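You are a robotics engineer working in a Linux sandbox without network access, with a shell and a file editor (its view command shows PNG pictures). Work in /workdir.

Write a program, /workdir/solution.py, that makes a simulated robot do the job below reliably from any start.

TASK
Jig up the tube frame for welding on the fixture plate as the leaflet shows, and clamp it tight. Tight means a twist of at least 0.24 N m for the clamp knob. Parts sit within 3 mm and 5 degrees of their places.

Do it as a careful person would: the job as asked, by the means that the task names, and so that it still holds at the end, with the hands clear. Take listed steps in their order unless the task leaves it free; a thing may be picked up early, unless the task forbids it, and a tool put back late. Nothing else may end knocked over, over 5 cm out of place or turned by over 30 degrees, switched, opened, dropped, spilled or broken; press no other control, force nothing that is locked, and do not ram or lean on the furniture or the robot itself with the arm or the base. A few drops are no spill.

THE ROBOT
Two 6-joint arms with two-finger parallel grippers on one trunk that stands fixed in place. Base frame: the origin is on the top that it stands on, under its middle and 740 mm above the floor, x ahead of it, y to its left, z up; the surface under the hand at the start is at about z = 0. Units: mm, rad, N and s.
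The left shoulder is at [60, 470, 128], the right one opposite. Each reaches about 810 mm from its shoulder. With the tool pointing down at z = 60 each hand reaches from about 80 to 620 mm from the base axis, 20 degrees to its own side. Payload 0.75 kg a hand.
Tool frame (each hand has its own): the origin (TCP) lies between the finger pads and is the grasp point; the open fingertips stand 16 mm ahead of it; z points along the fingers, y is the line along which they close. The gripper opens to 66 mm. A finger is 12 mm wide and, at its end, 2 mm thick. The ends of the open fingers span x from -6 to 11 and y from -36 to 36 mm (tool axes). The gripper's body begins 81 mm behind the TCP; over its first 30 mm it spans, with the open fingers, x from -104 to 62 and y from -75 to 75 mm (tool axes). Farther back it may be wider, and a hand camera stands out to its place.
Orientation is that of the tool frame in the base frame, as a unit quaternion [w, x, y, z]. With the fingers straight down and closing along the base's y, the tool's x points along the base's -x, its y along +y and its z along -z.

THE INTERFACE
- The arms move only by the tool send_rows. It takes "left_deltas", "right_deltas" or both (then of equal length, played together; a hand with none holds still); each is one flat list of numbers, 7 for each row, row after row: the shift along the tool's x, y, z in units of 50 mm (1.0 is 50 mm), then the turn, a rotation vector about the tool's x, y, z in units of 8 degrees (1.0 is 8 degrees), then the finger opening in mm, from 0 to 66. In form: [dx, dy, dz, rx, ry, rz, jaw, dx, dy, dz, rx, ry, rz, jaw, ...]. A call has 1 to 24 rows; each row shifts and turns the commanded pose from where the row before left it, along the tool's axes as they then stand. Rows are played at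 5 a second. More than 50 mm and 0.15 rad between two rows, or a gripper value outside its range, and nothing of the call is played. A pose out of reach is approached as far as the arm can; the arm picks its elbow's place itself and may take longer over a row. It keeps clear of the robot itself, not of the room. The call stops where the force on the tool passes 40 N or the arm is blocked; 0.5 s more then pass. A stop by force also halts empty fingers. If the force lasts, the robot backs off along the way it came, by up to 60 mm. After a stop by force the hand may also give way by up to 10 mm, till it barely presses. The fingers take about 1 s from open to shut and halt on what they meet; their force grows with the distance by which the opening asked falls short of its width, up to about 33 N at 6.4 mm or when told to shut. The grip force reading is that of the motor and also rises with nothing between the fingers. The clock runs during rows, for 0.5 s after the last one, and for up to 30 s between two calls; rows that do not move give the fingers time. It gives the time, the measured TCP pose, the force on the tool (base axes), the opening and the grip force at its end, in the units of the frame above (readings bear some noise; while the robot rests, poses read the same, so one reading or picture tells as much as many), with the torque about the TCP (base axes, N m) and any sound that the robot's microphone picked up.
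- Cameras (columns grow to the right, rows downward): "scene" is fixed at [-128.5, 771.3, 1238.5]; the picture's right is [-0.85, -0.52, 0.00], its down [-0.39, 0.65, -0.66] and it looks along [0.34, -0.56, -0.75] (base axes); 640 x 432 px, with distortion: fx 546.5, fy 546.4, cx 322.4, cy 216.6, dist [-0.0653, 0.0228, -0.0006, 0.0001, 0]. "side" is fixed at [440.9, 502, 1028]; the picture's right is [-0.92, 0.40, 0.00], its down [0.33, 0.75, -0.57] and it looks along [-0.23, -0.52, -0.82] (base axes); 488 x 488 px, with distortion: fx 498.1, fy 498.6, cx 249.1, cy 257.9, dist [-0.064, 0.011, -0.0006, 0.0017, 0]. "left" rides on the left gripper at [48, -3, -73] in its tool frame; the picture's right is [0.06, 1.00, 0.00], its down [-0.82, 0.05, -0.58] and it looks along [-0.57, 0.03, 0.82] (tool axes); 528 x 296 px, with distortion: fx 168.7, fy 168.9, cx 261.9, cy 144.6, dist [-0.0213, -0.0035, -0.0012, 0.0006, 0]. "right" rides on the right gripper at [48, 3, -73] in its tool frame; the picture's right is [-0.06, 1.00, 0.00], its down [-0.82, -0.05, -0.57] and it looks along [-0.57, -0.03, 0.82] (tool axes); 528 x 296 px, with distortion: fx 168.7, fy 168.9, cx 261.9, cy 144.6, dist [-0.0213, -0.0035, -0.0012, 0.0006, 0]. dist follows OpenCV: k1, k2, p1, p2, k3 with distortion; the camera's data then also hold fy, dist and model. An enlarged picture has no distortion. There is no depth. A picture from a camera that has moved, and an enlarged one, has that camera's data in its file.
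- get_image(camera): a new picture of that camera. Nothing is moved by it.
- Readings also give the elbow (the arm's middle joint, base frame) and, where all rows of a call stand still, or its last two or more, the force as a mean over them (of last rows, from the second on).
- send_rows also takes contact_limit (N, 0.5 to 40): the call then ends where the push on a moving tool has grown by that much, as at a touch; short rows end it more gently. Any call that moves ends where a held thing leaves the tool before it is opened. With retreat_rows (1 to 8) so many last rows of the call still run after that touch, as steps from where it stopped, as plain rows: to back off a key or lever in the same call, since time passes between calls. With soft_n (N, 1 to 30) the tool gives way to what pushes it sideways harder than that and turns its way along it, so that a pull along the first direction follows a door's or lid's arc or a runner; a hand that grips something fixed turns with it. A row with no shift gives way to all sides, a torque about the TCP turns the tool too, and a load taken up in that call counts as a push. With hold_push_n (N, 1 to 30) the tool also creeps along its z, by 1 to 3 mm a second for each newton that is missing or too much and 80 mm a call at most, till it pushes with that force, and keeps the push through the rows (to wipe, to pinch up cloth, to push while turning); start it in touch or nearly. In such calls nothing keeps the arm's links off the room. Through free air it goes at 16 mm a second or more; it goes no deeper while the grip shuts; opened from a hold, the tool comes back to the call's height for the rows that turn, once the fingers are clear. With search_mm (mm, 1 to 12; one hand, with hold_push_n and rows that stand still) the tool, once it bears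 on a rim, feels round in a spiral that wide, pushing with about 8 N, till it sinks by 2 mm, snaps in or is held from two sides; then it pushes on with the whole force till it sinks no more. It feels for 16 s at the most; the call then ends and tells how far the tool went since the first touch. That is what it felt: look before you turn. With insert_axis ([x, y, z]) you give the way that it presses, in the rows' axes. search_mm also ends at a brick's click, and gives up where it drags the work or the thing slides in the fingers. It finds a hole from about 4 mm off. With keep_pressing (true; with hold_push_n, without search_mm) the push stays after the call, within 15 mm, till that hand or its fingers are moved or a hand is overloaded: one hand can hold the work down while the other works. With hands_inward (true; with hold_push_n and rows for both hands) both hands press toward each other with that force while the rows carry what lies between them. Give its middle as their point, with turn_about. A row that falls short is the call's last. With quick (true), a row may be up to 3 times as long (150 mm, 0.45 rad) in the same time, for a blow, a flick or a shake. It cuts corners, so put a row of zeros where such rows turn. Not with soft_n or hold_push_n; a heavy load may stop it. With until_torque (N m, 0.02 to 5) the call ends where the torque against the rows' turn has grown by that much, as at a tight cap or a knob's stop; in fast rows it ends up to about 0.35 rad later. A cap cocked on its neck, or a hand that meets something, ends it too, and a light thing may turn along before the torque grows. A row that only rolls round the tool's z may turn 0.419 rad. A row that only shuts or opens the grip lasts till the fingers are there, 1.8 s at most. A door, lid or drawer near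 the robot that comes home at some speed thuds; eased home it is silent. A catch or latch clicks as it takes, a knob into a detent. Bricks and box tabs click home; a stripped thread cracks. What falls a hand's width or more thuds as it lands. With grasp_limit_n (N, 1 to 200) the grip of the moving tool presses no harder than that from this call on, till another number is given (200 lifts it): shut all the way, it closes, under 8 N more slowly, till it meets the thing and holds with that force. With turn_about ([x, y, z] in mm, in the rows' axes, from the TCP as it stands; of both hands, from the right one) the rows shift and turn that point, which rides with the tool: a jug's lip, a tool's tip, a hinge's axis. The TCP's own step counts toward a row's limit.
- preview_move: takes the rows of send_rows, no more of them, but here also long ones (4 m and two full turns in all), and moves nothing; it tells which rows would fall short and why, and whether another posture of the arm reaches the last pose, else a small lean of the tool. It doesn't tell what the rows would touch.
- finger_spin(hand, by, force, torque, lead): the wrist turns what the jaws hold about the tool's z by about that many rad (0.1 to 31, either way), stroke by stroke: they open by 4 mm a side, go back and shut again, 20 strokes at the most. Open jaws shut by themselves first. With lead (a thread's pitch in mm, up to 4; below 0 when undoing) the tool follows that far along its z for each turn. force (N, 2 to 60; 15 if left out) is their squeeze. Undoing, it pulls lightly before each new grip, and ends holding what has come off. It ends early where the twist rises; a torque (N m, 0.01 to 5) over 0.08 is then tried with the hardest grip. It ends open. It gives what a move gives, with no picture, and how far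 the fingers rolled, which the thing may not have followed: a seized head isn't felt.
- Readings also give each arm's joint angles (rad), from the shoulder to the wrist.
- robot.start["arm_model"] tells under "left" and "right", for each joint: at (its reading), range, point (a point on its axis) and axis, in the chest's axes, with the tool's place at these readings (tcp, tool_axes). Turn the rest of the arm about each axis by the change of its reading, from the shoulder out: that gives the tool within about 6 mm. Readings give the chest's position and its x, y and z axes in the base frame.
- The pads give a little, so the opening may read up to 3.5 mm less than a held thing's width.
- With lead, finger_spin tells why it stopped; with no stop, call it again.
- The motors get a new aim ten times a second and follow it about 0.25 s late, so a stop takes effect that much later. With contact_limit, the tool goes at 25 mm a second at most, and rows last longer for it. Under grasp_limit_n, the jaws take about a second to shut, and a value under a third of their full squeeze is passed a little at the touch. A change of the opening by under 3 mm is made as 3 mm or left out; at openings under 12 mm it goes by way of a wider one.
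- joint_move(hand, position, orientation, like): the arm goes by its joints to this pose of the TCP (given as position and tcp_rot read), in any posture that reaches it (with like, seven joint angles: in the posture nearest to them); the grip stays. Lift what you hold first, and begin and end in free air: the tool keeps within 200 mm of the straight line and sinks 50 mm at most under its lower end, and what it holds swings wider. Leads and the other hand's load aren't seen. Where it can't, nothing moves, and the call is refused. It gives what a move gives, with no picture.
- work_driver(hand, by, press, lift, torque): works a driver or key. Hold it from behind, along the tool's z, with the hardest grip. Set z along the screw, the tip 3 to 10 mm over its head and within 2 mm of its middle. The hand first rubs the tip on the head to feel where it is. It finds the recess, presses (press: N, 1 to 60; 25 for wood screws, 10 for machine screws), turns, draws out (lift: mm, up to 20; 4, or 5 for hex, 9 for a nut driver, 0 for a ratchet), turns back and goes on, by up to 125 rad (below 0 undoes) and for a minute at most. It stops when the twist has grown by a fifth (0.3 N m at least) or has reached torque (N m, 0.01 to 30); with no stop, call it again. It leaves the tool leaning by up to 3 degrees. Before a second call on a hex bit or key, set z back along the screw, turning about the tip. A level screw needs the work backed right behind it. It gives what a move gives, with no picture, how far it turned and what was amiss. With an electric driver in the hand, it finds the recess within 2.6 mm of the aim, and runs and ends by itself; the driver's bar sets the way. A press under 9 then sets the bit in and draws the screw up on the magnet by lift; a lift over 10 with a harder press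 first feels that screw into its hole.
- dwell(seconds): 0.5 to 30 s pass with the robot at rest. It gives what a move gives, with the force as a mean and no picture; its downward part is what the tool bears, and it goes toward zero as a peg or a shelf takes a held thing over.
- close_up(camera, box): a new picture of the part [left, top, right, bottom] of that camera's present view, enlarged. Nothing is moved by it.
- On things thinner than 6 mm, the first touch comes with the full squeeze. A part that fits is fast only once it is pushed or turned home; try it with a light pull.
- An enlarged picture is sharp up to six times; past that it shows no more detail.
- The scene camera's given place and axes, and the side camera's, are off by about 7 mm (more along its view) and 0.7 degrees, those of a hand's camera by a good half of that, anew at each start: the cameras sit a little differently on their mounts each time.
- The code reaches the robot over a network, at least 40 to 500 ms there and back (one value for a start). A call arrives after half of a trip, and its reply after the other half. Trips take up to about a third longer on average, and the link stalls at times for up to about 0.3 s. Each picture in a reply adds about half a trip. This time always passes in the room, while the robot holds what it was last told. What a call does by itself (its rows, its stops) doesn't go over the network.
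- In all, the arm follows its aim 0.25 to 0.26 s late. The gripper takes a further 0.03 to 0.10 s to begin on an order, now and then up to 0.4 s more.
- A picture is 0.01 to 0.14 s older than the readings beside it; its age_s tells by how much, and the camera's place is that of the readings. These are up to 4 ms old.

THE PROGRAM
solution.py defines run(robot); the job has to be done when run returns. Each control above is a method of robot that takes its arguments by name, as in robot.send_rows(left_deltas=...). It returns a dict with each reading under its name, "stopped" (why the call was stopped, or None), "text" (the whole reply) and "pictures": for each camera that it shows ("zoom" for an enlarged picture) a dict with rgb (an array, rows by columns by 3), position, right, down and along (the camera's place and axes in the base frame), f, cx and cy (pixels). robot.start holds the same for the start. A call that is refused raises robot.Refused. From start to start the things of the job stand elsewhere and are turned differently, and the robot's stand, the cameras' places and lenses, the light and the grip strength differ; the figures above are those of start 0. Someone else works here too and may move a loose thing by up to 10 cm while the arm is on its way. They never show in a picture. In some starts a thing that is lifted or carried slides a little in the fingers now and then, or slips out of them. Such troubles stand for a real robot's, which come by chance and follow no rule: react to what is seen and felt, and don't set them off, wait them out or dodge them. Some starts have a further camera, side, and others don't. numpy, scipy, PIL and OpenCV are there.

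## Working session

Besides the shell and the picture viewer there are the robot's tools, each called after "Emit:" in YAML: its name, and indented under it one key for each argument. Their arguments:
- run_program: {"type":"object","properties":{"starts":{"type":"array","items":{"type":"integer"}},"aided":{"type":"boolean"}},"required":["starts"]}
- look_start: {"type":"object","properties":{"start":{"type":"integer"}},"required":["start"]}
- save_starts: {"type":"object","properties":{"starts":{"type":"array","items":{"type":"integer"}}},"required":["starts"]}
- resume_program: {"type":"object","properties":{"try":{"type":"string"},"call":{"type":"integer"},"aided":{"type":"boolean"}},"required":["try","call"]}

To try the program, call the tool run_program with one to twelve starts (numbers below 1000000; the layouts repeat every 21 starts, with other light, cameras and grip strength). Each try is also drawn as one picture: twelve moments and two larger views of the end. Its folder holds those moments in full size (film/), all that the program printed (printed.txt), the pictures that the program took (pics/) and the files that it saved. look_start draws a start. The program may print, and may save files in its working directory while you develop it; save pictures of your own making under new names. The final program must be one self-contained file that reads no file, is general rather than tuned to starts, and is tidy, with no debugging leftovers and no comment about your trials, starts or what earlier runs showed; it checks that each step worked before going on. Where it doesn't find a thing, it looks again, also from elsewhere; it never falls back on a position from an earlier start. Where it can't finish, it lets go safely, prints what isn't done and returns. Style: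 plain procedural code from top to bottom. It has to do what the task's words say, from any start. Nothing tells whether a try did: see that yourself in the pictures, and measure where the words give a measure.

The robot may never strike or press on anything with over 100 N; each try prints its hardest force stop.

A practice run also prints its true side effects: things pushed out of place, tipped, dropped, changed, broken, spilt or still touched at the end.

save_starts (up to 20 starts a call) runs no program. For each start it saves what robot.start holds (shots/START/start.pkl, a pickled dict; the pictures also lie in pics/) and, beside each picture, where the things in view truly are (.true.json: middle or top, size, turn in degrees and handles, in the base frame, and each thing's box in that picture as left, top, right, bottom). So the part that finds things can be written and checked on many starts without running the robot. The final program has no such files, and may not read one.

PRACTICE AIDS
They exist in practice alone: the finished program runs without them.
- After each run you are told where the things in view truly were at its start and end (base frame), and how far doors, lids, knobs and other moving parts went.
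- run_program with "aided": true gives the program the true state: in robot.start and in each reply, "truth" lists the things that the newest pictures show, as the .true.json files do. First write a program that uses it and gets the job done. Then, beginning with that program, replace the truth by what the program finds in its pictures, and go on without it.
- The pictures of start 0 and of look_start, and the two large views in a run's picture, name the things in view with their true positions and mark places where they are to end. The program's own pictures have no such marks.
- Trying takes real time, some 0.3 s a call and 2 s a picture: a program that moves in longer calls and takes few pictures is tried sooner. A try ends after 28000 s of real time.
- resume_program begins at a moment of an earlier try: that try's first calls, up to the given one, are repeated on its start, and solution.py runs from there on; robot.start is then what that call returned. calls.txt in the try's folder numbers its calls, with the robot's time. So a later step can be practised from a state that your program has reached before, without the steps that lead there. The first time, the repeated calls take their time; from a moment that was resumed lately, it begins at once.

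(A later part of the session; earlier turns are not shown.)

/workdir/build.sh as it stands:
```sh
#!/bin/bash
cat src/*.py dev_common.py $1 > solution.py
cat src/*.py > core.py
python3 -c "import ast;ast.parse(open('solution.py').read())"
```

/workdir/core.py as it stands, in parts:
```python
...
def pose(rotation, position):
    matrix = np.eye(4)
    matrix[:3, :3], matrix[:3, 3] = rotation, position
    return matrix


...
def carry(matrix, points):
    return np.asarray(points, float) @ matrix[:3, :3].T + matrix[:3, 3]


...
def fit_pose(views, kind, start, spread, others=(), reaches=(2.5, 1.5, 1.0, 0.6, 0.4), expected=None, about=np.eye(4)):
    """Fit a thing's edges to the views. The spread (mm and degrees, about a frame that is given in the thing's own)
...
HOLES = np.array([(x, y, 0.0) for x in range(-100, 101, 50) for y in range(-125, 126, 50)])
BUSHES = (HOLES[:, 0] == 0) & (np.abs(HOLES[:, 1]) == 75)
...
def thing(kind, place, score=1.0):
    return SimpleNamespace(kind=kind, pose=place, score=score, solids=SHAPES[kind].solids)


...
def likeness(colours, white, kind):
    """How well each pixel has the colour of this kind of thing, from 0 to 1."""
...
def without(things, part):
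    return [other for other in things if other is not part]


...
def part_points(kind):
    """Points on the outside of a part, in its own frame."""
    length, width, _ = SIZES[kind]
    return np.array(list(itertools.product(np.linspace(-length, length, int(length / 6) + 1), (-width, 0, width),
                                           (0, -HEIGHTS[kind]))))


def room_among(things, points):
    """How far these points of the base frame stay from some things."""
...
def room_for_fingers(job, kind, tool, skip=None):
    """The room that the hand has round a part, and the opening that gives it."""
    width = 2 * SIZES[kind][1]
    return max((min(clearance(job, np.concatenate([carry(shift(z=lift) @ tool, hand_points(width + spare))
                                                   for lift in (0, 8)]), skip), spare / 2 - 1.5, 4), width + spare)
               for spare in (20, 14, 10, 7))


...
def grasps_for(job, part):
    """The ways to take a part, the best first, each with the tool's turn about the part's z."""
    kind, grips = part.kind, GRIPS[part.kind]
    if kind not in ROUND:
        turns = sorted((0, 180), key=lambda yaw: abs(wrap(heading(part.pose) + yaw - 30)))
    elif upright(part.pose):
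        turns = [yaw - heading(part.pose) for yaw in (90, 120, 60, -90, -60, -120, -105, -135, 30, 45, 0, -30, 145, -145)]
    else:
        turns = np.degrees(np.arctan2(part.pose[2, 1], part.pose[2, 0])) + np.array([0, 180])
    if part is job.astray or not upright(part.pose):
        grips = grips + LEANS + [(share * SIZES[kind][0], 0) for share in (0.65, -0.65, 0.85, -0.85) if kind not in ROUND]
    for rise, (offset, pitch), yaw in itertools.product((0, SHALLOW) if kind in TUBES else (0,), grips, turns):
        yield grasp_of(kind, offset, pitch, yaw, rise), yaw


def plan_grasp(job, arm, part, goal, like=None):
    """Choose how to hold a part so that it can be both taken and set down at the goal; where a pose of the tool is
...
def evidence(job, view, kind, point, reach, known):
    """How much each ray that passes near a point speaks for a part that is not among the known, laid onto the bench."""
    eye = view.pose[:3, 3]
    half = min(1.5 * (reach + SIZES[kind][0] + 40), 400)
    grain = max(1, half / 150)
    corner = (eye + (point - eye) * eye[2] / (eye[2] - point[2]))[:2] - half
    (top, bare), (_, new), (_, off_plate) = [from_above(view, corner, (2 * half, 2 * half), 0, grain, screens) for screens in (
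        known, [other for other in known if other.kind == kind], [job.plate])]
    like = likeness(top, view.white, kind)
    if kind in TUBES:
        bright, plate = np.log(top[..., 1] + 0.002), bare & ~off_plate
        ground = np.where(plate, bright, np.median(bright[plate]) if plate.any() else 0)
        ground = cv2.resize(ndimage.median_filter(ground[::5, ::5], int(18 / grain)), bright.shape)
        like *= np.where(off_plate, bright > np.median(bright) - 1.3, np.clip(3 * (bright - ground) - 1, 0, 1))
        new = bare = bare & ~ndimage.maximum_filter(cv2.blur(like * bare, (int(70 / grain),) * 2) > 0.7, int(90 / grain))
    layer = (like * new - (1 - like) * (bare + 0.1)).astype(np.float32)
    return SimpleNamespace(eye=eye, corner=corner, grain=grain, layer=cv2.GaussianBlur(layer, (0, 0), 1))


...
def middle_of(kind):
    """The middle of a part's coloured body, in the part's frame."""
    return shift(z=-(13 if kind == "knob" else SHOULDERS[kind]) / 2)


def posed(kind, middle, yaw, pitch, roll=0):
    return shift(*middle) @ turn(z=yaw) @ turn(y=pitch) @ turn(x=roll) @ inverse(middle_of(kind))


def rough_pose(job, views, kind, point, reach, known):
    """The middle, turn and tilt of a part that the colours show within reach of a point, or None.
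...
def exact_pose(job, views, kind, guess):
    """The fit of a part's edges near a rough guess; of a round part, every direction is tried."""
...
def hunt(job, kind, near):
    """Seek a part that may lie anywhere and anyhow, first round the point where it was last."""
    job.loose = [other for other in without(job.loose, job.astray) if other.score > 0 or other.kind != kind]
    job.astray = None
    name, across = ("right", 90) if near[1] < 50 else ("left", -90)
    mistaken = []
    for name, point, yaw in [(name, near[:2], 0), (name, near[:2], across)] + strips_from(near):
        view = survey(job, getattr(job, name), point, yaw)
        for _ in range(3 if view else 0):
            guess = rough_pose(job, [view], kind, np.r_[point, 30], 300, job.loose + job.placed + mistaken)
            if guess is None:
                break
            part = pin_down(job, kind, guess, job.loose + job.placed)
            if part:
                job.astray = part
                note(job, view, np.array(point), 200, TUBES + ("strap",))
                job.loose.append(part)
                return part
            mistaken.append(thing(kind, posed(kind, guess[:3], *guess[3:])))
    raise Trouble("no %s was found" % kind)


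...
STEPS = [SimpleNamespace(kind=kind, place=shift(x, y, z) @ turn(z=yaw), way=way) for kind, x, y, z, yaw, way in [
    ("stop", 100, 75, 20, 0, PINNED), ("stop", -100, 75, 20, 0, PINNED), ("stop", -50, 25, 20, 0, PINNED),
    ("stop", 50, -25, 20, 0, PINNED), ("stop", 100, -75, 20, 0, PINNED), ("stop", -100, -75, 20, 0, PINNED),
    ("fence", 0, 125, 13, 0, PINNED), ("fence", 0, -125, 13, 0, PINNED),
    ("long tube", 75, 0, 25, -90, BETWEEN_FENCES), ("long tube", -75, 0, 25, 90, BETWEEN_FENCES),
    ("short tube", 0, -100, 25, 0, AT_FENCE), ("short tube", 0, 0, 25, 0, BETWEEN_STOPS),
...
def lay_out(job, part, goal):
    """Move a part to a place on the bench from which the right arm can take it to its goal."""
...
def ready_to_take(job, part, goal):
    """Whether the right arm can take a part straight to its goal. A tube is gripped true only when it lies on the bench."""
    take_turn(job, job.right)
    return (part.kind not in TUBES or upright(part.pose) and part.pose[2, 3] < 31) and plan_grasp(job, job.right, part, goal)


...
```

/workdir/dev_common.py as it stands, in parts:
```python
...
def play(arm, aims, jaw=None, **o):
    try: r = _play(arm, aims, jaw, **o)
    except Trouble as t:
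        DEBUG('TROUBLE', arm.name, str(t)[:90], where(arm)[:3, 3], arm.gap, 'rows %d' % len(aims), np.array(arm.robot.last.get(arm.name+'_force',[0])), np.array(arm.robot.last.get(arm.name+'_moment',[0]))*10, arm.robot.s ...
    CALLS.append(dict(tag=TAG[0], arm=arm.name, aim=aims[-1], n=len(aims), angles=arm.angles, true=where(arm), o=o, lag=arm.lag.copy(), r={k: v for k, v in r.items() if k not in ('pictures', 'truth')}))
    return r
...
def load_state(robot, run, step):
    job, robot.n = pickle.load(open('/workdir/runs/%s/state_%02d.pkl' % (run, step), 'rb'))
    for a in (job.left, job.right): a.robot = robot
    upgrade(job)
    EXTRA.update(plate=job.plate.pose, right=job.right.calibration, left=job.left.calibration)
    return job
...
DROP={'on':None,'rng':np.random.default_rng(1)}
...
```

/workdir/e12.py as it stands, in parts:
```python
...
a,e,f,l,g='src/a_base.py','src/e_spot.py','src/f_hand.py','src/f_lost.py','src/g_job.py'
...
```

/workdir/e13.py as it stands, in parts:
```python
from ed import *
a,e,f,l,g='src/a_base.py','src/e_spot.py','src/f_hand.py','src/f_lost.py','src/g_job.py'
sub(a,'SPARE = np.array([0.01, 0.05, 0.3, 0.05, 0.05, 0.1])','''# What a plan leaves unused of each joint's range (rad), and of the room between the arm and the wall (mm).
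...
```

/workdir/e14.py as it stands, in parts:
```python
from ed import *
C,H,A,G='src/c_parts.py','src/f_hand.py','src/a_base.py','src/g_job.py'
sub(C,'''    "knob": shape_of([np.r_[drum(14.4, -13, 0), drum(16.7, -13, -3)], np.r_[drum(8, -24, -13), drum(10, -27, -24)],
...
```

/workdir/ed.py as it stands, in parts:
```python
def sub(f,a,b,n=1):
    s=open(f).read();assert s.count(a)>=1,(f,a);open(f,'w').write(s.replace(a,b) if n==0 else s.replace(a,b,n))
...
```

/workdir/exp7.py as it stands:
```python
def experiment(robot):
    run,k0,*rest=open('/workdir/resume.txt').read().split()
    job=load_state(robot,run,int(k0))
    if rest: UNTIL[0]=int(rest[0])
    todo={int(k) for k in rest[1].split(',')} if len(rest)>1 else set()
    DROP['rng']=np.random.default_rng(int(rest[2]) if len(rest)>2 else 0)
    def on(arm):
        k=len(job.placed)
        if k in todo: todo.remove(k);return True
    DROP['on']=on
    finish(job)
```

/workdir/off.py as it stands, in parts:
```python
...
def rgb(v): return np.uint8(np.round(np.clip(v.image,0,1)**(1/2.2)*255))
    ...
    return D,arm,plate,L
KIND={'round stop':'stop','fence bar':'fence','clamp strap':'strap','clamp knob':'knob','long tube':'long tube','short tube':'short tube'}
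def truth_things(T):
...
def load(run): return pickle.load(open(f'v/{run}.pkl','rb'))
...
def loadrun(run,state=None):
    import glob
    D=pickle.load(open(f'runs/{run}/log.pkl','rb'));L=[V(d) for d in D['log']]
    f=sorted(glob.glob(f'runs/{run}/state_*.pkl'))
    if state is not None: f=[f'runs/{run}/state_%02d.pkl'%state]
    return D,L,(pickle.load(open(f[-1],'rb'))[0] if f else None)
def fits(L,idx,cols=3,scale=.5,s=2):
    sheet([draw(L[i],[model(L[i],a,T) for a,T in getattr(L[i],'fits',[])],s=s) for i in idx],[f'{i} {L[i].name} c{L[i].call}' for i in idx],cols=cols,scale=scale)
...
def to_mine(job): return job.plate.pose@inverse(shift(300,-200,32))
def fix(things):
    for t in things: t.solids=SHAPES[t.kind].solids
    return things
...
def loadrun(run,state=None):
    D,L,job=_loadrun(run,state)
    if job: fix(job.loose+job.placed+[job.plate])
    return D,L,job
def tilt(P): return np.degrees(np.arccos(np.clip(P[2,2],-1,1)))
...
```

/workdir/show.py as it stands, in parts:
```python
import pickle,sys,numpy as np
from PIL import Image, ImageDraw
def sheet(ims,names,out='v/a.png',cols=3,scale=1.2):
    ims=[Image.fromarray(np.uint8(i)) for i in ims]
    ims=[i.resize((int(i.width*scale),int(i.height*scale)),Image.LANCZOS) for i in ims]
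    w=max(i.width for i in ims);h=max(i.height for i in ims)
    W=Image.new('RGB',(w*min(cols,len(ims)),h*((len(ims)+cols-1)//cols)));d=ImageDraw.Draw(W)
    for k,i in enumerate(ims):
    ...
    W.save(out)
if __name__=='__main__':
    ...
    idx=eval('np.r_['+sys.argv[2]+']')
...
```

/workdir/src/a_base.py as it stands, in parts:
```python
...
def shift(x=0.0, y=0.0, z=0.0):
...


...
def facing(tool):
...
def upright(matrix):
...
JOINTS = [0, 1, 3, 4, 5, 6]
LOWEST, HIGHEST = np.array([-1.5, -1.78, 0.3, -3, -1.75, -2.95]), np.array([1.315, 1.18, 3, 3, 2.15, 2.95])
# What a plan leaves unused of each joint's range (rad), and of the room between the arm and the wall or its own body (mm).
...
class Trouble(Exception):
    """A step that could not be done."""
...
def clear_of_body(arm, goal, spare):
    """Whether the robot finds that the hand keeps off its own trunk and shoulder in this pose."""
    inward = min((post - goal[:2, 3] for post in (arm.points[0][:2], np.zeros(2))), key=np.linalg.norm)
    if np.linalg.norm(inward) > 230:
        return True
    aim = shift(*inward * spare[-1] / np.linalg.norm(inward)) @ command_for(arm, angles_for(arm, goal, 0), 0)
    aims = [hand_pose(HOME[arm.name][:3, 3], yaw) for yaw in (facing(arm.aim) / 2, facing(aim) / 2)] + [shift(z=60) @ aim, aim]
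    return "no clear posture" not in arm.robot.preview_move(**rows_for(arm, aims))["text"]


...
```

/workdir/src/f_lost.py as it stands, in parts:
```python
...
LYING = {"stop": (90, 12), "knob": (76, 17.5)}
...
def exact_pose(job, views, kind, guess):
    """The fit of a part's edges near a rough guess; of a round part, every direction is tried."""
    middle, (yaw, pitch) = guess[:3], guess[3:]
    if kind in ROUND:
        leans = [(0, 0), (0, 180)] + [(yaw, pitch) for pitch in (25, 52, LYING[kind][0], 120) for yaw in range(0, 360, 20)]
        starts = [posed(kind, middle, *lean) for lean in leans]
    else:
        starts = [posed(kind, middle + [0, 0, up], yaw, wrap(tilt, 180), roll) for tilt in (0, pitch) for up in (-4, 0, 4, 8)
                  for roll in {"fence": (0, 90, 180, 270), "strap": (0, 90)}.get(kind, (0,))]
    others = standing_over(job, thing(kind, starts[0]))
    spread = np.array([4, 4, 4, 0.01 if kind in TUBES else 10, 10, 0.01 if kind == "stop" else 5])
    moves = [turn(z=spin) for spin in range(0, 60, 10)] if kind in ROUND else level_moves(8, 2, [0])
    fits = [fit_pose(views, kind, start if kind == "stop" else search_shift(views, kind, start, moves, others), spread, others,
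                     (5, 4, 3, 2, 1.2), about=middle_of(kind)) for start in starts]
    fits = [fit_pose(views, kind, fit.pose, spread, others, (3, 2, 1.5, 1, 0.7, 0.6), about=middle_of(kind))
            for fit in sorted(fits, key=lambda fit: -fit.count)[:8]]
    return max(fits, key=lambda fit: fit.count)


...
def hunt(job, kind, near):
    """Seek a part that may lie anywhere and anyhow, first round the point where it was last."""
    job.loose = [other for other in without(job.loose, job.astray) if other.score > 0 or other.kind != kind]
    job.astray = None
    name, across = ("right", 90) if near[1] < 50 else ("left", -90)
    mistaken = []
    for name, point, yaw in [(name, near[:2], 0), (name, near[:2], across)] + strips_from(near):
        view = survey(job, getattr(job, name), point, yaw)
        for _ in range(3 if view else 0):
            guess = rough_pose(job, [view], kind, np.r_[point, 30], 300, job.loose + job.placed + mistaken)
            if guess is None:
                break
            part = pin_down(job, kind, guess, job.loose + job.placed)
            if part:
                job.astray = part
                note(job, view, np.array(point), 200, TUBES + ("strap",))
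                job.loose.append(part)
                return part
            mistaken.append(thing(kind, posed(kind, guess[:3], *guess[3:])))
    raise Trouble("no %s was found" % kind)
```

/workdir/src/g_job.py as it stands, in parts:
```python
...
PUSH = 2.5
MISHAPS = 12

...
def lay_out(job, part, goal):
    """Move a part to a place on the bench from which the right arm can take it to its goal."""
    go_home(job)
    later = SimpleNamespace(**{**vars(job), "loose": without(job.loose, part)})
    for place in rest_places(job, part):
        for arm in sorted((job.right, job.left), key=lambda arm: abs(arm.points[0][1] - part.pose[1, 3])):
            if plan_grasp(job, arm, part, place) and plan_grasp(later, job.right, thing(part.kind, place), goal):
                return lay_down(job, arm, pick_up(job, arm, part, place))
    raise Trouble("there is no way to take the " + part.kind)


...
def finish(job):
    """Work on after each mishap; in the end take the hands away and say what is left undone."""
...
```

```bash
cd /workdir && sed -n '1,3p' runs/030_start14/calls.txt | cut -c1-300; grep TROUBLE runs/030_start14/notes.txt | grep short | cut -c100-600; python3 - <<'E'
from off import *
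D,L,job=loadrun('030_start14')
last=None
for i,v in enumerate(L):
    c=[(t['centre'],t['yaw'],t['tilt']) for t in v.truth or [] if t['name']=='round stop' and t['tilt']>3]
    if c!=last: print(i,v.call,c)
    last=c
for c in D['calls']:
    if 47<=len([0])+D['calls'].index(c)<=62: print(D['calls'].index(c),c['angles'],c['true'][:3,3],'%.0f'%facing(c['true']))
fits(L,[26,28,45,47,82,83,84,86,110],cols=3,scale=.5)
E
```

```text
1 0.1 s close_up
2 1.0 s joint_move
3 1.8 s joint_move
0.4 1.1 1.3] time: 259.7 left_position: [300.3, 442.1, 244.1] left_tcp_rot: [0.017, -0.01, 1.0, 0.01] left_force: [0.2, -0.2, -0.1] left_moment: [0.02, 0.0, -0.02] left_finger_gap: 66.1 left_finger_force: 0.1 left_joint angles: [0.136, -0.405, 0.0, 1.922, -0.024, 1.597, 0.155] left_elbow: [-2.8, 479.0, 427.0] right_position: [249.8, -174.1, 
[0.2 0.0 0.9] time: 284.8 left_position: [300.3, 442.1, 244.2] left_tcp_rot: [0.017, -0.01, 1.0, 0.01] left_force: [-0.4, 0.6, 0.2] left_moment: [-0.01, 0.0, 0.0] left_finger_gap: 66.1 left_finger_force: 0.0 left_joint angles: [0.136, -0.405, 0.0, 1.922, -0.024, 1.597, 0.155] left_elbow: [-2.8, 479.0, 427.0] right_position: [249.4, -167.3, 10
[0.0 0.1 -0.2] time: 287.1 left_position: [300.3, 442.1, 244.2] left_tcp_rot: [0.017, -0.01, 1.0, 0.01] left_force: [0.0, -0.9, 0.1] left_moment: [-0.01, 0.0, 0.0] left_finger_gap: 66.1 left_finger_force: 0.1 left_joint angles: [0.136, -0.405, 0.0, 1.922, -0.024, 1.597, 0.154] left_elbow: [-2.8, 479.0, 427.0] right_position: [249.5, -165.3, 10
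-1.3 1.4 -1.4] time: 353.8 left_position: [300.2, 442.2, 244.2] left_tcp_rot: [0.017, -0.01, 1.0, 0.01] left_force: [0.2, 0.1, -0.1] left_moment: [0.02, 0.03, 0.01] left_finger_gap: 66.1 left_finger_force: 0.1 left_joint angles: [0.136, -0.405, 0.0, 1.922, -0.024, 1.597, 0.154] left_elbow: [-2.8, 479.0, 427.0] right_position: [334.6, -332.9, 9
[0.9 -1.3 1.2] time: 412.8 left_position: [300.2, 442.1, 244.2] left_tcp_rot: [0.017, -0.01, 1.0, 0.01] left_force: [0.5, -0.2, -0.6] left_moment: [0.01, -0.01, -0.02] left_finger_gap: 66.1 left_finger_force: 0.1 left_joint angles: [0.136, -0.405, 0.0, 1.922, -0.024, 1.597, 0.154] left_elbow: [-2.8, 479.0, 427.0] right_position: [336.5, -333.0
0 2 []
21 38 [([398.0, -246.0, 44.0], -21.0, 90)]
30 52 []
41 75 [([354.0, -325.0, 42.0], -68.0, 82)]
67 102 [([354.0, -324.0, 42.0], -68.0, 82)]
68 105 []
75 119 [([400.0, -222.0, 49.0], 90.0, 180)]Traceback (most recent call last):
  File "<stdin>", line 9, in <module>
ValueError: The truth value of an array with more than one element is ambiguous. Use a.any() or a.all()
```

```bash
cd /workdir && python3 - <<'E'
from off import *
D,L,job=loadrun('030_start14')
for k,c in enumerate(D['calls']):
    if k in(48,49,50,51,59,60,61,62,63,80,81,91): print(k,c['angles'],c['true'][:3,3],'%.0f'%facing(c['true']))
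fits(L,[26,28,45,47,82,83,84,86,110],cols=3,scale=.5)
E
sed -i 's/arm.robot.said\[:330\]/arm.robot.said[arm.robot.said.find("out of reach")-60:][:330] if "out of reach" in arm.robot.said else ""/' dev_common.py; grep -n "said" dev_common.py | cut -c1-420
```

```text
48 [ 0.75  0.78  1.12 -0.32  1.93 -0.53] [ 400.1  -231.1    56.85] 69
49 [ 0.96 -0.27  2.56  1.4   0.07 -1.54] [ 248.01 -176.3   101.82] 60
50 [ 0.97 -0.27  2.41  0.35  0.17 -0.48] [ 262.26 -152.77  135.51] 60
51 [ 0.96 -0.21  2.59  2.41  0.1  -2.55] [ 248.76 -179.7    80.44] 60
59 [ 0.97 -0.09  2.63  2.88  0.25 -3.01] [ 247.26 -176.24   52.79] 59
60 [ 0.96 -0.09  2.63  2.86  0.25 -3.  ] [ 247.33 -176.31   52.92] 59
61 [ 0.97 -0.1   2.63  2.84  0.25 -2.98] [ 245.93 -175.69   52.81] 60
62 [ 0.97 -0.2   2.6   2.64  0.13 -2.76] [ 245.64 -175.4    80.02] 59
63 [ 0.98 -0.28  2.42  0.34  0.18 -0.44] [ 257.8  -152.3   140.12] 59
80 [ 0.49 -0.46  2.6  -0.14  0.32  0.09] [ 325.63 -337.05  105.22] 25
81 [ 0.49 -0.49  2.59 -0.18  0.24  0.13] [ 340.36 -331.16  129.73] 25
91 [ 0.49 -0.48  2.6  -0.14  0.31  0.09] [ 326.74 -336.15  113.1 ] 25
18:        DEBUG('TROUBLE', arm.name, str(t)[:90], where(arm)[:3, 3], arm.gap, 'rows %d' % len(aims), np.array(arm.robot.last.get(arm.name+'_force',[0])), np.array(arm.robot.last.get(arm.name+'_moment',[0]))*10, arm.robot.said[arm.robot.said.find("out of reach")-60:][:330] if "out of reach" in arm.robot.said else "".replace('\n',' ')); raise
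30:            if name=='send_rows': s.said = s.last['text']
```

View /workdir/v/a.png

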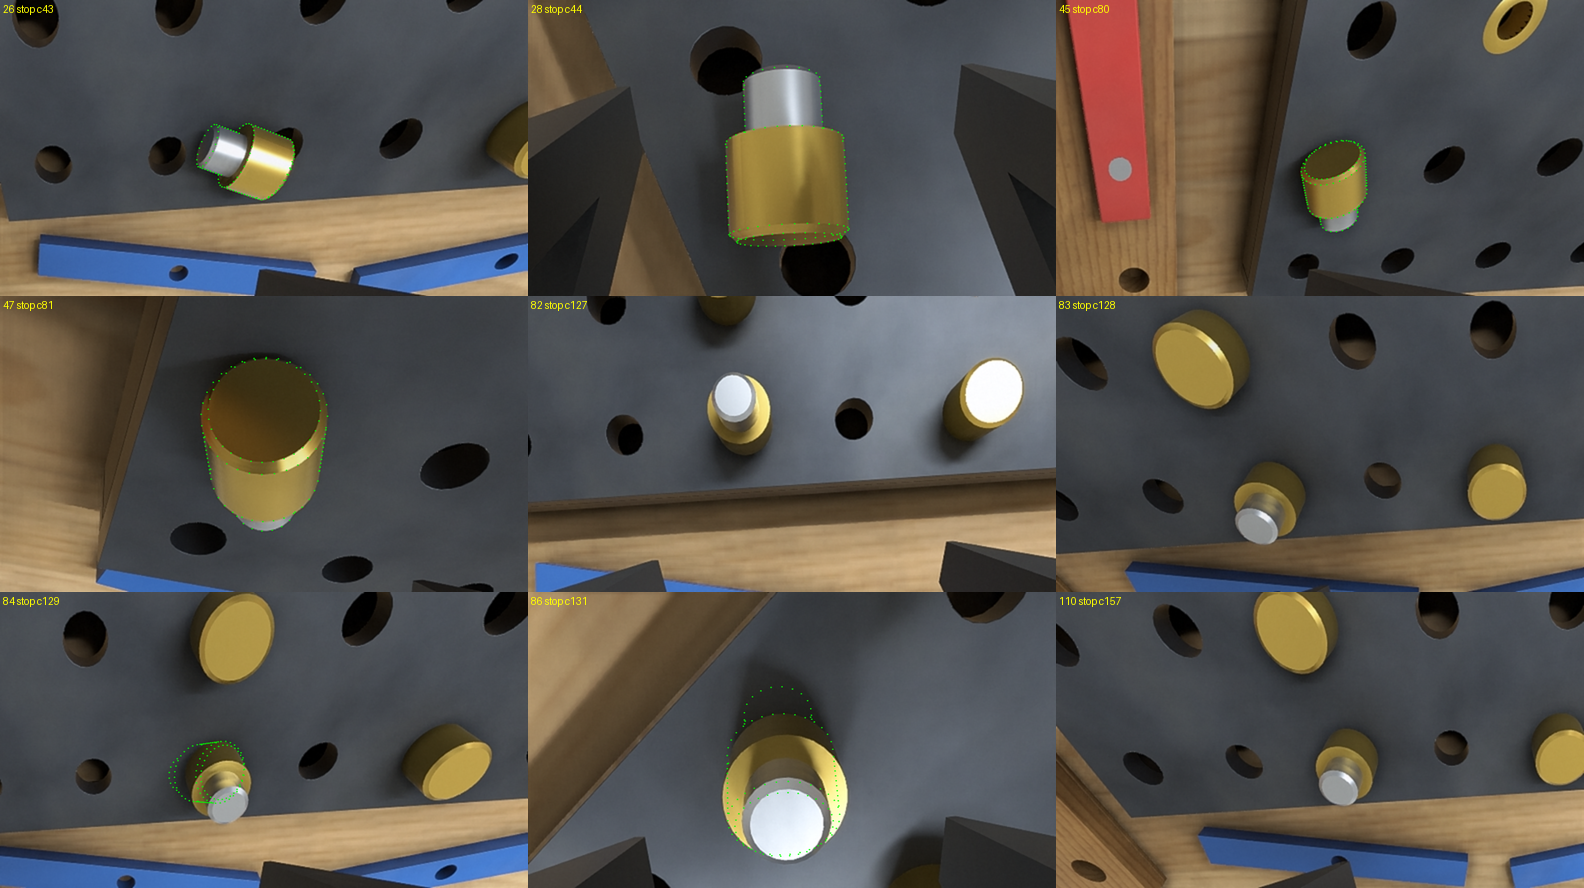

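```bash
cd /workdir && python3 - <<'E'
from off import *
import core
D,L,job=loadrun('030_start14',58)
D0=pickle.load(open('runs/028_start14/log.pkl','rb'))
print(np.array(D0['extra']['arm_model']['right']['range']).T)
import glob
A=np.concatenate([[c['angles'] for c in pickle.load(open(r+'/log.pkl','rb'))['calls']] for r in glob.glob('runs/02[68]_start*')])
print(A.min(0),A.max(0))
core.DEBUG=lambda *a:None
print([(p.kind,p.pose[:3,3].round()) for p in job.loose if p.kind=='stop'])
views=L[82:85];job.astray=None;known=job.loose+job.placed
g=rough_pose(job,views,'stop',np.array([395,-220,40.]),56,known);print(g,carry(to_mine(job),[400,-222,42]))
for dz in(0,4,8):
    f=fit_pose(views,'stop',posed('stop',g[:3]+[0,0,dz],0,180),np.array([4,4,4,10,10,.01]),[],(5,4,3,2,1.2,1,.7,.6),about=middle_of('stop'));print(f.share,f.count,(f.pose@middle_of('stop'))[:3,3],tilt(f.pose))
E
```

```text
[[-3.05 -1.82  0.    0.03 -3.05 -1.83 -3.05]
 [ 3.05  1.22  0.    3.11  3.05  2.2   3.05]]
[-0.35 -1.07  0.44 -1.26  0.76 -2.76] [1.3  1.12 2.66 1.08 2.09 2.79]
[('stop', array([ 464., -530.,   40.]))]
[ 396.54 -221.2    31.81  -51.14 -119.72] [ 396.9  -222.21   42.  ]
0.40066225165562913 121 [ 396.61 -222.26   29.18] 179.720308027974
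0.7940199335548173 239 [ 396.66 -222.34   42.15] 179.8595797618956
0.7906976744186046 238 [ 396.66 -222.34   42.16] 179.8487020089875
```

```bash
cd /workdir && cat > e15.py <<'E'
from ed import *
C,H,A,G,F='src/c_parts.py','src/f_hand.py','src/a_base.py','src/g_job.py','src/f_lost.py'
sub(A,'-3, -1.75, -2.95]','-3, 0.3, -2.95]')
sub(A,'''    inward = min((post - goal[:2, 3] for post in''','''    inward = min((post - carry(goal, [0, 0, -100])[:2] for post in''')
sub(F,'''        leans = [(0, 0), (0, 180)] + [(yaw, pitch) for pitch in (25, 52, LYING[kind][0], 120) for yaw in range(0, 360, 20)]
        starts = [posed(kind, middle, *lean) for lean in leans]
''','''        starts = [posed(kind, middle + [0, 0, up], 0, pitch) for pitch in (0, 180) for up in (0, -6, 6, 12)]
        starts += [posed(kind, middle, yaw, pitch) for pitch in (25, 52, LYING[kind][0], 120) for yaw in range(0, 360, 20)]
''')
sub(G,'''    raise Trouble("there is no way to take the " + part.kind)''','''    job.astray = part
    raise Trouble("there is no way to take the " + part.kind)''')
E
python3 e15.py && ./build.sh exp7.py; grep -E "STATE 5|STATE 6|STATE [1-5] " runs/030_start14/notes.txt | awk '{printf "%s>%s ",$3,$5}'; echo "030_start14 58 6" > resume.txt;  sed -n '378,386p' runs/030_start14/calls.txt; wc -l runs/030_start14/calls.txt
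```

```text
1>77 50>88 2>124 51>135 52>186 53>190 3>203 54>215 55>233 56>247 57>263 4>299 58>310 59>337 60>407 5>447 61>448 378 607.7 s close_up
379 609.8 s send_rows
380 609.9 s close_up
381 611.8 s send_rows
382 611.9 s close_up
383 616.3 s send_rows
384 619.8 s send_rows
385 619.9 s get_image
386 623.9 s send_rows
451 runs/030_start14/calls.txt
```

Emit:
resume_program:
  try: "030_start14"
  call: 310
  aided: true

```text
start 14: the program ran to its end; ended at 1436 s after 478 calls; force stops 0; side effects: none; picture: runs/031_start14/film.png
truly, at the start (base frame, mm): round stop middle [412.0, -417.0, 23.0], turned -89.0 degrees; round stop middle [414.0, -474.0, 23.0], turned -89.0 degrees; round stop middle [415.0, -531.0, 23.0], turned -89.0 degrees; round stop middle [467.0, -416.0, 23.0], turned -89.0 degrees; round stop middle [469.0, -473.0, 23.0], turned -89.0 degrees; round stop middle [470.0, -530.0, 23.0], turned -89.0 degrees; fence bar middle [292.0, -420.0, 20.0], turned -89.0 degrees; fence bar middle [294.0, -477.0, 20.0], turned -89.0 degrees; long tube middle [225.0, -3.0, 13.0], turned -4.0 degrees; long tube middle [287.0, 54.0, 13.0], turned 2.0 degrees; short tube middle [217.0, 120.0, 13.0], turned -1.0 degrees; short tube middle [402.0, 139.0, 13.0], turned -29.0 degrees; short tube middle [224.0, 196.0, 13.0], turned -6.0 degrees; clamp strap middle [486.0, -59.0, 5.0], turned -80.0 degrees; clamp strap middle [479.0, -258.0, 5.0], turned -101.0 degrees; clamp knob middle [250.0, -541.0, 41.0], turned -89.0 degrees
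truly, at the end (base frame, mm): round stop middle [400.0, -125.0, 35.0], turned -89.0 degrees; round stop middle [350.0, -225.0, 35.0], turned -74.0 degrees; round stop middle [400.0, -222.0, 49.0], turned 90.0 degrees; round stop middle [200.0, -125.0, 35.0], turned -88.0 degrees; round stop middle [250.0, -175.0, 35.0], turned -99.0 degrees; round stop middle [400.0, -275.0, 35.0], turned -89.0 degrees; fence bar middle [291.0, -420.0, 20.0], turned -89.0 degrees; fence bar middle [292.0, -477.0, 20.0], turned -89.0 degrees; long tube middle [225.0, -3.0, 13.0], turned -4.0 degrees; long tube middle [287.0, 54.0, 13.0], turned 2.0 degrees; short tube middle [217.0, 120.0, 13.0], turned -1.0 degrees; short tube middle [402.0, 139.0, 13.0], turned -29.0 degrees; short tube middle [224.0, 196.0, 13.0], turned -6.0 degrees; clamp strap middle [486.0, -59.0, 5.0], turned -80.0 degrees; clamp strap middle [479.0, -258.0, 5.0], turned -101.0 degrees; clamp knob middle [249.0, -541.0, 41.0], turned -89.0 degrees
Mishap: no stop was found.
Mishap: there is no way to take the stop.
Mishap: no stop was found.
Mishap: there is no way to take the stop.
Mishap: no stop was found.
Mishap: there is no way to take the stop.
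Mishap: no stop was found.
Mishap: there is no way to take the stop.
Mishap: no stop was found.
Mishap: there is no way to take the stop.
Mishap: no stop was found.
Mishap: there is no way to take the stop.
Not done: place a stop, place a fence, place a fence, place a long tube, place a long tube, place a short tube, place a short tube, place a short tube, place a strap, place a strap, place a knob, place a knob.
```

```bash
cd /workdir; grep -v -E "bring|trim|STATE 5|STATE 6" runs/031_start14/notes.txt | cut -c1-150 | head -14; python3 - <<'E'
from off import *
import core
core.DEBUG=lambda *a:None
D,L,job=loadrun('030_start14',58)
D,L,_=loadrun('031_start14')
job.astray=None;known=job.loose+job.placed
for i in range(0,8):
    v=L[i];print(i,v.call,v.image.shape,v.pose[:3,3],rough_pose(job,[v],'stop',np.array([390,-260,30.]),300,known))
ims=[]
for i in (0,1):
    v=L[i];ims+=[rgb(v),np.uint8(255*likeness(v.image,v.white,'stop'))[...,None].repeat(3,2)]
sheet(ims,list('abcd'),cols=2,scale=1.5)
E
```

```text
1 STATE 4 call 314
35 FAIL stop no stop was found call 379
41 examine stop sh0.93 n92 #37
46 grasp stop [2.1 -0.4 1.3] [0.1 -1.1 -2.1 0.1 -0.1 0.4] 22.8 pitch 12 yaw 90
46 grip stop sh0.96 n81 #38 [-0.0 1.1 0.5 0.0 0.0 0.0] / 0.96 0.96
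49 grip stop sh0.96 n80 #40 [0.4 -0.4 0.4 0.0 0.1 0.0] / 0.96 0.96
53 seated stop [0.3 -0.4 -0.1 -0.2 -0.0 0.1]
57 measure stop sh0.97 n95 #42 [-0.0 -0.2 -0.3 0.2 -0.1 2.0] [100.0 -75.2 19.7]
58 FAIL stop there is no way to take the stop call 416
92 FAIL stop no stop was found call 484
95 FAIL stop there is no way to take the stop call 491
129 FAIL stop no stop was found call 559
132 FAIL stop there is no way to take the stop call 566
163 FAIL stop no stop was found call 628
0 2 (296, 528, 3) [ 403.12 -279.96  268.33] None
1 3 (296, 528, 3) [ 401.26 -269.54  263.34] None
2 4 (296, 528, 3) [ 304.32 -295.16  266.5 ] None
3 5 (296, 528, 3) [ 426.68 -174.88  268.86] None
4 6 (296, 528, 3) [ 302.28 -145.35  263.08] None
5 7 (296, 528, 3) [ 333.32 -424.41  266.24] [ 405.65 -193.4     4.     65.98   49.49]
6 8 (296, 528, 3) [ 456.91 -195.5   220.26] None
7 9 (296, 528, 3) [ 308.78 -126.92  223.65] [ 409.55 -237.98    4.26  -37.46   54.18]
```

View /workdir/v/a.png

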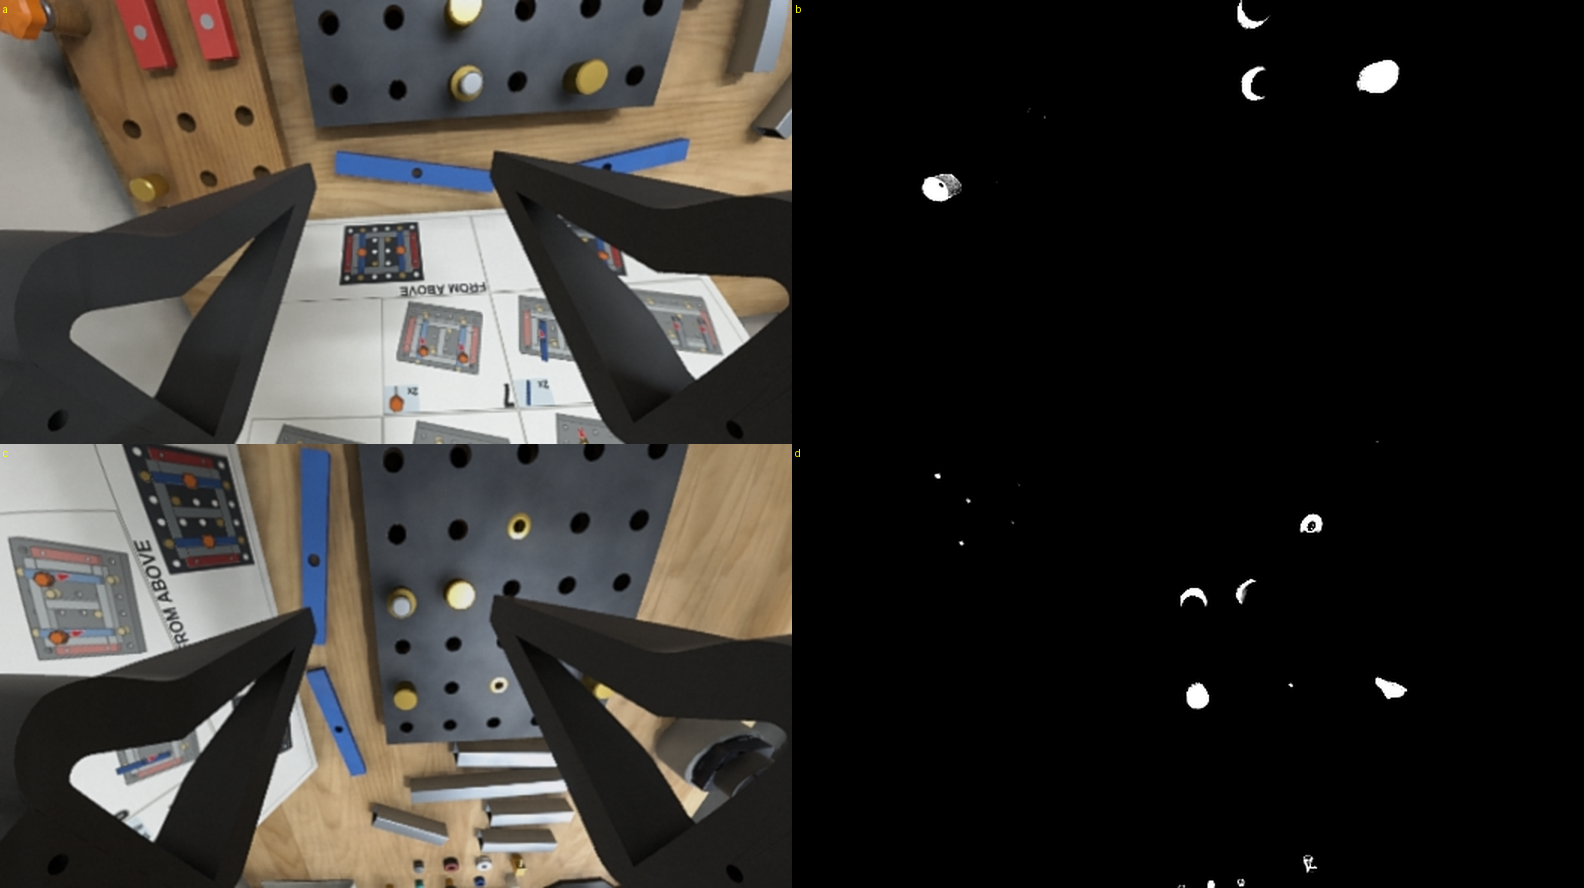

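```bash
cd /workdir && cat > e16.py <<'E'
from ed import *
C,H,A,G,F='src/c_parts.py','src/f_hand.py','src/a_base.py','src/g_job.py','src/f_lost.py'
sub(F,'''    layer = (like * new - (1 - like) * (bare + 0.1)).astype(np.float32)
''','''    layer = (like * new - (1 - like) * (bare + 0.1) * (0.25 if kind == "stop" else 1)).astype(np.float32)
''')
sub(F,'''    mistaken = []
''','''    mistaken = [thing("stop", job.plate.pose @ shift(*bush)) for bush in HOLES[BUSHES]]
''')
E
python3 e16.py && ./build.sh exp7.py; python3 - <<'E'
from off import *
import core
core.DEBUG=lambda *a:None
D,L0,job=loadrun('030_start14',58)
D,L,_=loadrun('031_start14')
job.astray=None;known=job.loose+job.placed;bush=[thing("stop", job.plate.pose @ shift(*b)) for b in HOLES[BUSHES]]
for i in range(0,35):
    v=L[i]
    if v.image.shape[0]==296 and v.focal[0]<200: print(i,v.call,v.pose[:3,3],rough_pose(job,[v],'stop',np.array([*v.pose[:2,3],30.]),300,known+bush))
for views in (L0[82:85],):
    t=time.time();g=rough_pose(job,views,'stop',np.array([395,-220,40.]),56,known);f=exact_pose(job,views,'stop',g);print(g,f.share,f.count,(f.pose@middle_of('stop'))[:3,3],tilt(f.pose),time.time()-t)
for st,i in((50,7),(51,26),(54,45),(57,64)):
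    D,L0,job=loadrun('030_start14',st);job.loose=without(job.loose,job.astray);known=job.loose+job.placed;views=L0[i-2:i+1];T=views[-1].fits[0][1]@middle_of('stop')
    g=rough_pose(job,views,'stop',T[:3,3]+[8,8,-10],56,known);f=exact_pose(job,views,'stop',g);print(g[:3]-T[:3,3],f.share,f.count,(f.pose@middle_of('stop'))[:3,3]-T[:3,3],tilt(f.pose))
E
```

```text
0 2 [ 403.12 -279.96  268.33] [ 395.16 -224.98   31.52   98.06 -104.92]
1 3 [ 401.26 -269.54  263.34] [ 395.06 -225.6    27.53  102.09  -99.09]
2 4 [ 304.32 -295.16  266.5 ] None
3 5 [ 426.68 -174.88  268.86] None
4 6 [ 302.28 -145.35  263.08] None
5 7 [ 333.32 -424.41  266.24] [ 398.78 -211.71   24.98   56.51 -132.82]
12 14 [ 333.05 -524.77  268.58] [ 392.65 -234.55   47.03   52.95   38.19]
13 15 [ 133.7  -206.12  263.91] [ 360.92 -217.87   68.48  -35.71   44.63]
20 22 [293.41 -53.93 268.72] [223.38 198.69  67.05  96.39  36.26]
21 24 [298.71  71.52 272.52] [ 390.93 -199.18   56.48  -97.87   38.56]
25 30 [398.31 117.88 210.39] None
26 31 [301.49 127.67 266.72] [ 375.58 -175.     85.    -98.65   -9.11]
27 32 [219.21 119.23 269.99] None
28 33 [299.6  181.02 271.45] None
29 34 [301.05 231.16 268.22] None
30 35 [298.77 283.34 268.48] None
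32 37 [ 300.82 -295.67  266.17] None
33 38 [ 426.57 -173.59  268.95] None
34 39 [ 301.33 -143.97  260.74] None
[ 396.74 -220.84   36.93  -51.74 -113.49] 0.7973421926910299 240 [ 396.66 -222.35   42.16] 179.8570227874211 6.618942975997925
[-0.18 -0.17  1.38] 0.8580246913580247 278 [-0.01 -0.01 -0.04] 0.46735884421099216
[-0.8  -0.38  0.95] 0.7718832891246684 291 [-0. -0. -0.] 90.02588606868844
[0.78 0.43 1.21] 0.8455284552845529 312 [ 0. -0.  0.] 81.23726672644557
[0.61 0.7  1.94] 0.8287292817679558 300 [0.   0.   0.02] 81.41235107298773
```

```bash
cd /workdir && echo "030_start14 58 5" > resume.txt; sed -i 's/^MISHAPS = 12/MISHAPS = 12/' src/g_job.py; cat > exp7.py <<'E'
def experiment(robot):
    global MISHAPS
    run,k0,*rest=open('/workdir/resume.txt').read().split()
    job=load_state(robot,run,int(k0))
    if rest: UNTIL[0]=int(rest[0])
    todo={int(k) for k in rest[1].split(',')} if len(rest)>1 else set()
    DROP['rng']=np.random.default_rng(int(rest[2]) if len(rest)>2 else 0)
    MISHAPS=4+2*len(todo)
    def on(arm):
        k=len(job.placed)
        if k in todo: todo.remove(k);return True
    DROP['on']=on
    finish(job)
E
./build.sh exp7.py
```

```text
(no output)
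```

Emit:
resume_program:
  try: "030_start14"
  call: 310
  aided: true

```text
start 14: the program ran to its end; ended at 653 s after 82 calls; force stops 0; side effects: none; picture: runs/032_start14/film.png
truly, at the start (base frame, mm): round stop middle [412.0, -417.0, 23.0], turned -89.0 degrees; round stop middle [414.0, -474.0, 23.0], turned -89.0 degrees; round stop middle [415.0, -531.0, 23.0], turned -89.0 degrees; round stop middle [467.0, -416.0, 23.0], turned -89.0 degrees; round stop middle [469.0, -473.0, 23.0], turned -89.0 degrees; round stop middle [470.0, -530.0, 23.0], turned -89.0 degrees; fence bar middle [292.0, -420.0, 20.0], turned -89.0 degrees; fence bar middle [294.0, -477.0, 20.0], turned -89.0 degrees; long tube middle [225.0, -3.0, 13.0], turned -4.0 degrees; long tube middle [287.0, 54.0, 13.0], turned 2.0 degrees; short tube middle [217.0, 120.0, 13.0], turned -1.0 degrees; short tube middle [402.0, 139.0, 13.0], turned -29.0 degrees; short tube middle [224.0, 196.0, 13.0], turned -6.0 degrees; clamp strap middle [486.0, -59.0, 5.0], turned -80.0 degrees; clamp strap middle [479.0, -258.0, 5.0], turned -101.0 degrees; clamp knob middle [250.0, -541.0, 41.0], turned -89.0 degrees
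truly, at the end (base frame, mm): round stop middle [400.0, -125.0, 35.0], turned -89.0 degrees; round stop middle [350.0, -225.0, 35.0], turned -74.0 degrees; round stop middle [400.0, -222.0, 49.0], turned 90.0 degrees; round stop middle [200.0, -125.0, 35.0], turned -88.0 degrees; round stop middle [250.0, -175.0, 35.0], turned -99.0 degrees; round stop middle [469.0, -530.0, 23.0], turned -89.0 degrees; fence bar middle [292.0, -420.0, 20.0], turned -89.0 degrees; fence bar middle [293.0, -477.0, 20.0], turned -89.0 degrees; long tube middle [225.0, -3.0, 13.0], turned -4.0 degrees; long tube middle [287.0, 54.0, 13.0], turned 2.0 degrees; short tube middle [217.0, 120.0, 13.0], turned -1.0 degrees; short tube middle [402.0, 139.0, 13.0], turned -29.0 degrees; short tube middle [224.0, 196.0, 13.0], turned -6.0 degrees; clamp strap middle [486.0, -59.0, 5.0], turned -80.0 degrees; clamp strap middle [479.0, -258.0, 5.0], turned -101.0 degrees; clamp knob middle [250.0, -541.0, 41.0], turned -89.0 degrees
Mishap: there is no way to take the stop.
Mishap: there is no way to take the stop.
Mishap: there is no way to take the stop.
Mishap: there is no way to take the stop.
Not done: place a stop, place a stop, place a fence, place a fence, place a long tube, place a long tube, place a short tube, place a short tube, place a short tube, place a strap, place a strap, place a knob, place a knob.
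```

```bash
cd /workdir; grep -v -E "trim|STATE 5|STATE 6" runs/032_start14/notes.txt | cut -c1-250 | head -40
```

```text
1 STATE 4 call 314
5 pin stop sh0.84 n257 #3 [396.7 -222.2 41.8] [-0.2 0.4 -57.0] 180.0
6 FAIL stop there is no way to take the stop call 323
15 pin stop sh0.78 n236 #13 [396.5 -222.2 41.5] [-0.3 0.2 -57.0] 180.0
16 FAIL stop there is no way to take the stop call 345
25 pin stop sh0.78 n237 #23 [396.6 -222.1 42.0] [-0.1 0.3 -57.0] 180.0
26 FAIL stop there is no way to take the stop call 367
35 pin stop sh0.86 n261 #33 [396.8 -222.2 41.8] [-0.2 0.4 -57.0] 180.0
36 FAIL stop there is no way to take the stop call 389
```

```bash
cd /workdir && cat > e17.py <<'E'
from ed import *
C,H,A,G,F='src/c_parts.py','src/f_hand.py','src/a_base.py','src/g_job.py','src/f_lost.py'
sub(H,'''    elif upright(part.pose):
        turns = [yaw''','''    elif abs(part.pose[2, 2]) > 0.98:
        turns = [yaw''')
E
python3 e17.py && ./build.sh exp7.py; cat > an40.py <<'E'
from off import *
import core
core.DEBUG=lambda *a:None;core.go_home=lambda *a:None
core.clear_of_body=lambda a,g,s:min(np.linalg.norm(p-carry(g,[0,0,-100])[:2]) for p in (a.points[0][:2],np.zeros(2)))>160
out=[]
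def show(job,arm,part,goal):
    g,op,e=plan_grasp(job,arm,part,goal);f=part.pose;r=room_for_fingers(job,part.kind,f@g,part)[0]
    out.append('%s y%d p%d r%.1f'%(arm.name[0],facing(f@g),np.degrees(np.arctan2(g[2,0],-g[2,2])),r));arm.held=part;return e
def lay(job,arm,place):
    arm.held.pose=place;job.astray=None;out.append('>%d,%d t%d'%(*place[:2,3],tilt(place)))
core.pick_up=show;core.lay_down=lay
def trial(run,state,kind,P):
    D,L,job=loadrun(run,state) if 0 else (0,0,pickle.load(open(f'runs/{run}/state_%02d.pkl'%state,'rb'))[0]);fix(job.loose+job.placed+[job.plate])
    job.loose=without(job.loose,job.astray);job.failed=[]
    part=job.astray=thing(kind,P);job.loose.append(part);goal=job.plate.pose@STEPS[len(job.placed)].place;out.clear();t=time.time();ok=False
    try:
        for _ in range(3):
            if ready_to_take(job,part,goal): break
            lay_out(job,part,goal)
        show(job,job.right,part,goal);ok=True
    except (Trouble,TypeError) as e: out.append('NONE')
    return ok,' '.join(out)+' %.0fs'%(time.time()-t)
if __name__=='__main__':
    print(trial('032_start14',50,'stop',posed('stop',(396.7,-222.2,42),0,180)))
    rng=np.random.default_rng(int(sys.argv[1]))
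    for k in range(int(sys.argv[2])):
        kind,state=[('stop',3),('knob',15)][k%2]
        x,y=rng.uniform(170,480),rng.uniform(-560,-30);on=abs(x-297)<125 and abs(y+200)<150
        if kind=='knob' and on: x=rng.choice([150,445]);on=False
        z=32 if on else 20 if y<-380 and 230<x<500 else 0;inv=kind=='stop' and rng.random()<.3;yaw=rng.uniform(-180,180)
        P=posed(kind,(x,y,z+(10 if inv else LYING[kind][1])),yaw,180 if inv else LYING[kind][0])
        job=pickle.load(open('runs/028_start14/state_%02d.pkl'%state,'rb'))[0]
        if room_among(job.loose+job.placed+[job.plate],carry(P,part_points(kind))*.999)<-1: continue
        print(kind,'%d %d %d'%(x,y,z),'inv' if inv else '%d'%yaw,*trial('028_start14',state,kind,P),flush=True)
E
(timeout 400 python3 an40.py 1 30 > /tmp/a1.txt 2>&1 &); timeout 400 python3 an40.py 2 30 > /tmp/a2.txt 2>&1; sleep 5; cat /tmp/a1.txt /tmp/a2.txt
```

```text
(False, 'NONE 44s')
stop 328 -56 32 inv True l y53 p-135 r3.8 >350,120 t90 r y90 p42 r2.5 5s
knob 150 -335 0 -32 False NONE 16s
stop 340 -545 20 13 False NONE 4s
knob 150 -162 0 -5 False NONE 9s
stop 474 -50 0 14 False NONE 5s
knob 255 -474 20 169 True r y-10 p90 r4.0 >250,3 t76 r y90 p42 r2.1 4s
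stop 329 -498 20 99 True r y99 p-48 r-2.6 >350,120 t90 r y90 p42 r2.5 2s
stop 333 -316 32 inv False NONE 42s
stop 229 -134 32 inv True l y-121 p135 r1.2 >350,120 t90 r y90 p42 r2.5 3s
stop 316 -414 20 inv False NONE 31s
stop 236 -221 32 166 False NONE 6s
knob 150 -304 0 -27 False NONE 7s
stop 352 -547 20 150 False NONE 2s
stop 246 -152 32 inv True l y88 p-135 r3.8 >350,120 t90 r y90 p42 r2.5 4s
knob 445 -122 0 -120 False NONE 16s
stop 286 -392 20 -115 False NONE 12s
knob 292 -556 20 -85 False NONE 11s
stop 365 -130 32 15 False NONE 7s
(False, 'NONE 45s')
knob 445 -173 0 -160 True r y19 p90 r4.0 >250,3 t76 r y90 p42 r2.1 5s
stop 255 -211 32 -125 False NONE 9s
knob 150 -205 0 -27 False NONE 8s
knob 228 -376 0 3 False NONE 10s
stop 446 -148 0 152 False NONE 7s
knob 445 -192 0 -142 True r y37 p90 r-0.5 >250,3 t76 r y90 p42 r2.1 6s
stop 232 -91 32 125 False NONE 10s
knob 150 -344 0 5 True r y5 p-48 r-0.2 >256,20 t76 r y0 p-42 r4.0 1s
stop 353 -103 32 141 True r y141 p-48 r3.6 1s
knob 150 -120 0 69 False NONE 11s
stop 275 -282 32 inv False NONE 36s
knob 150 -187 0 -15 False NONE 9s
stop 448 -117 0 170 False NONE 5s
knob 445 -154 0 -109 False NONE 14s
stop 309 -301 32 1 True r y1 p-48 r3.6 0s
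stop 361 -291 32 -98 True r y-98 p-48 r3.6 0s
knob 150 -265 0 -73 False NONE 9s
stop 457 -144 0 inv False NONE 29s
knob 306 -399 20 40 True r y40 p-42 r4.0 0s
stop 258 -77 32 -158 False NONE 5s
knob 445 -261 0 -156 True r y23 p90 r3.5 >250,3 t76 r y90 p42 r2.1 5s
```

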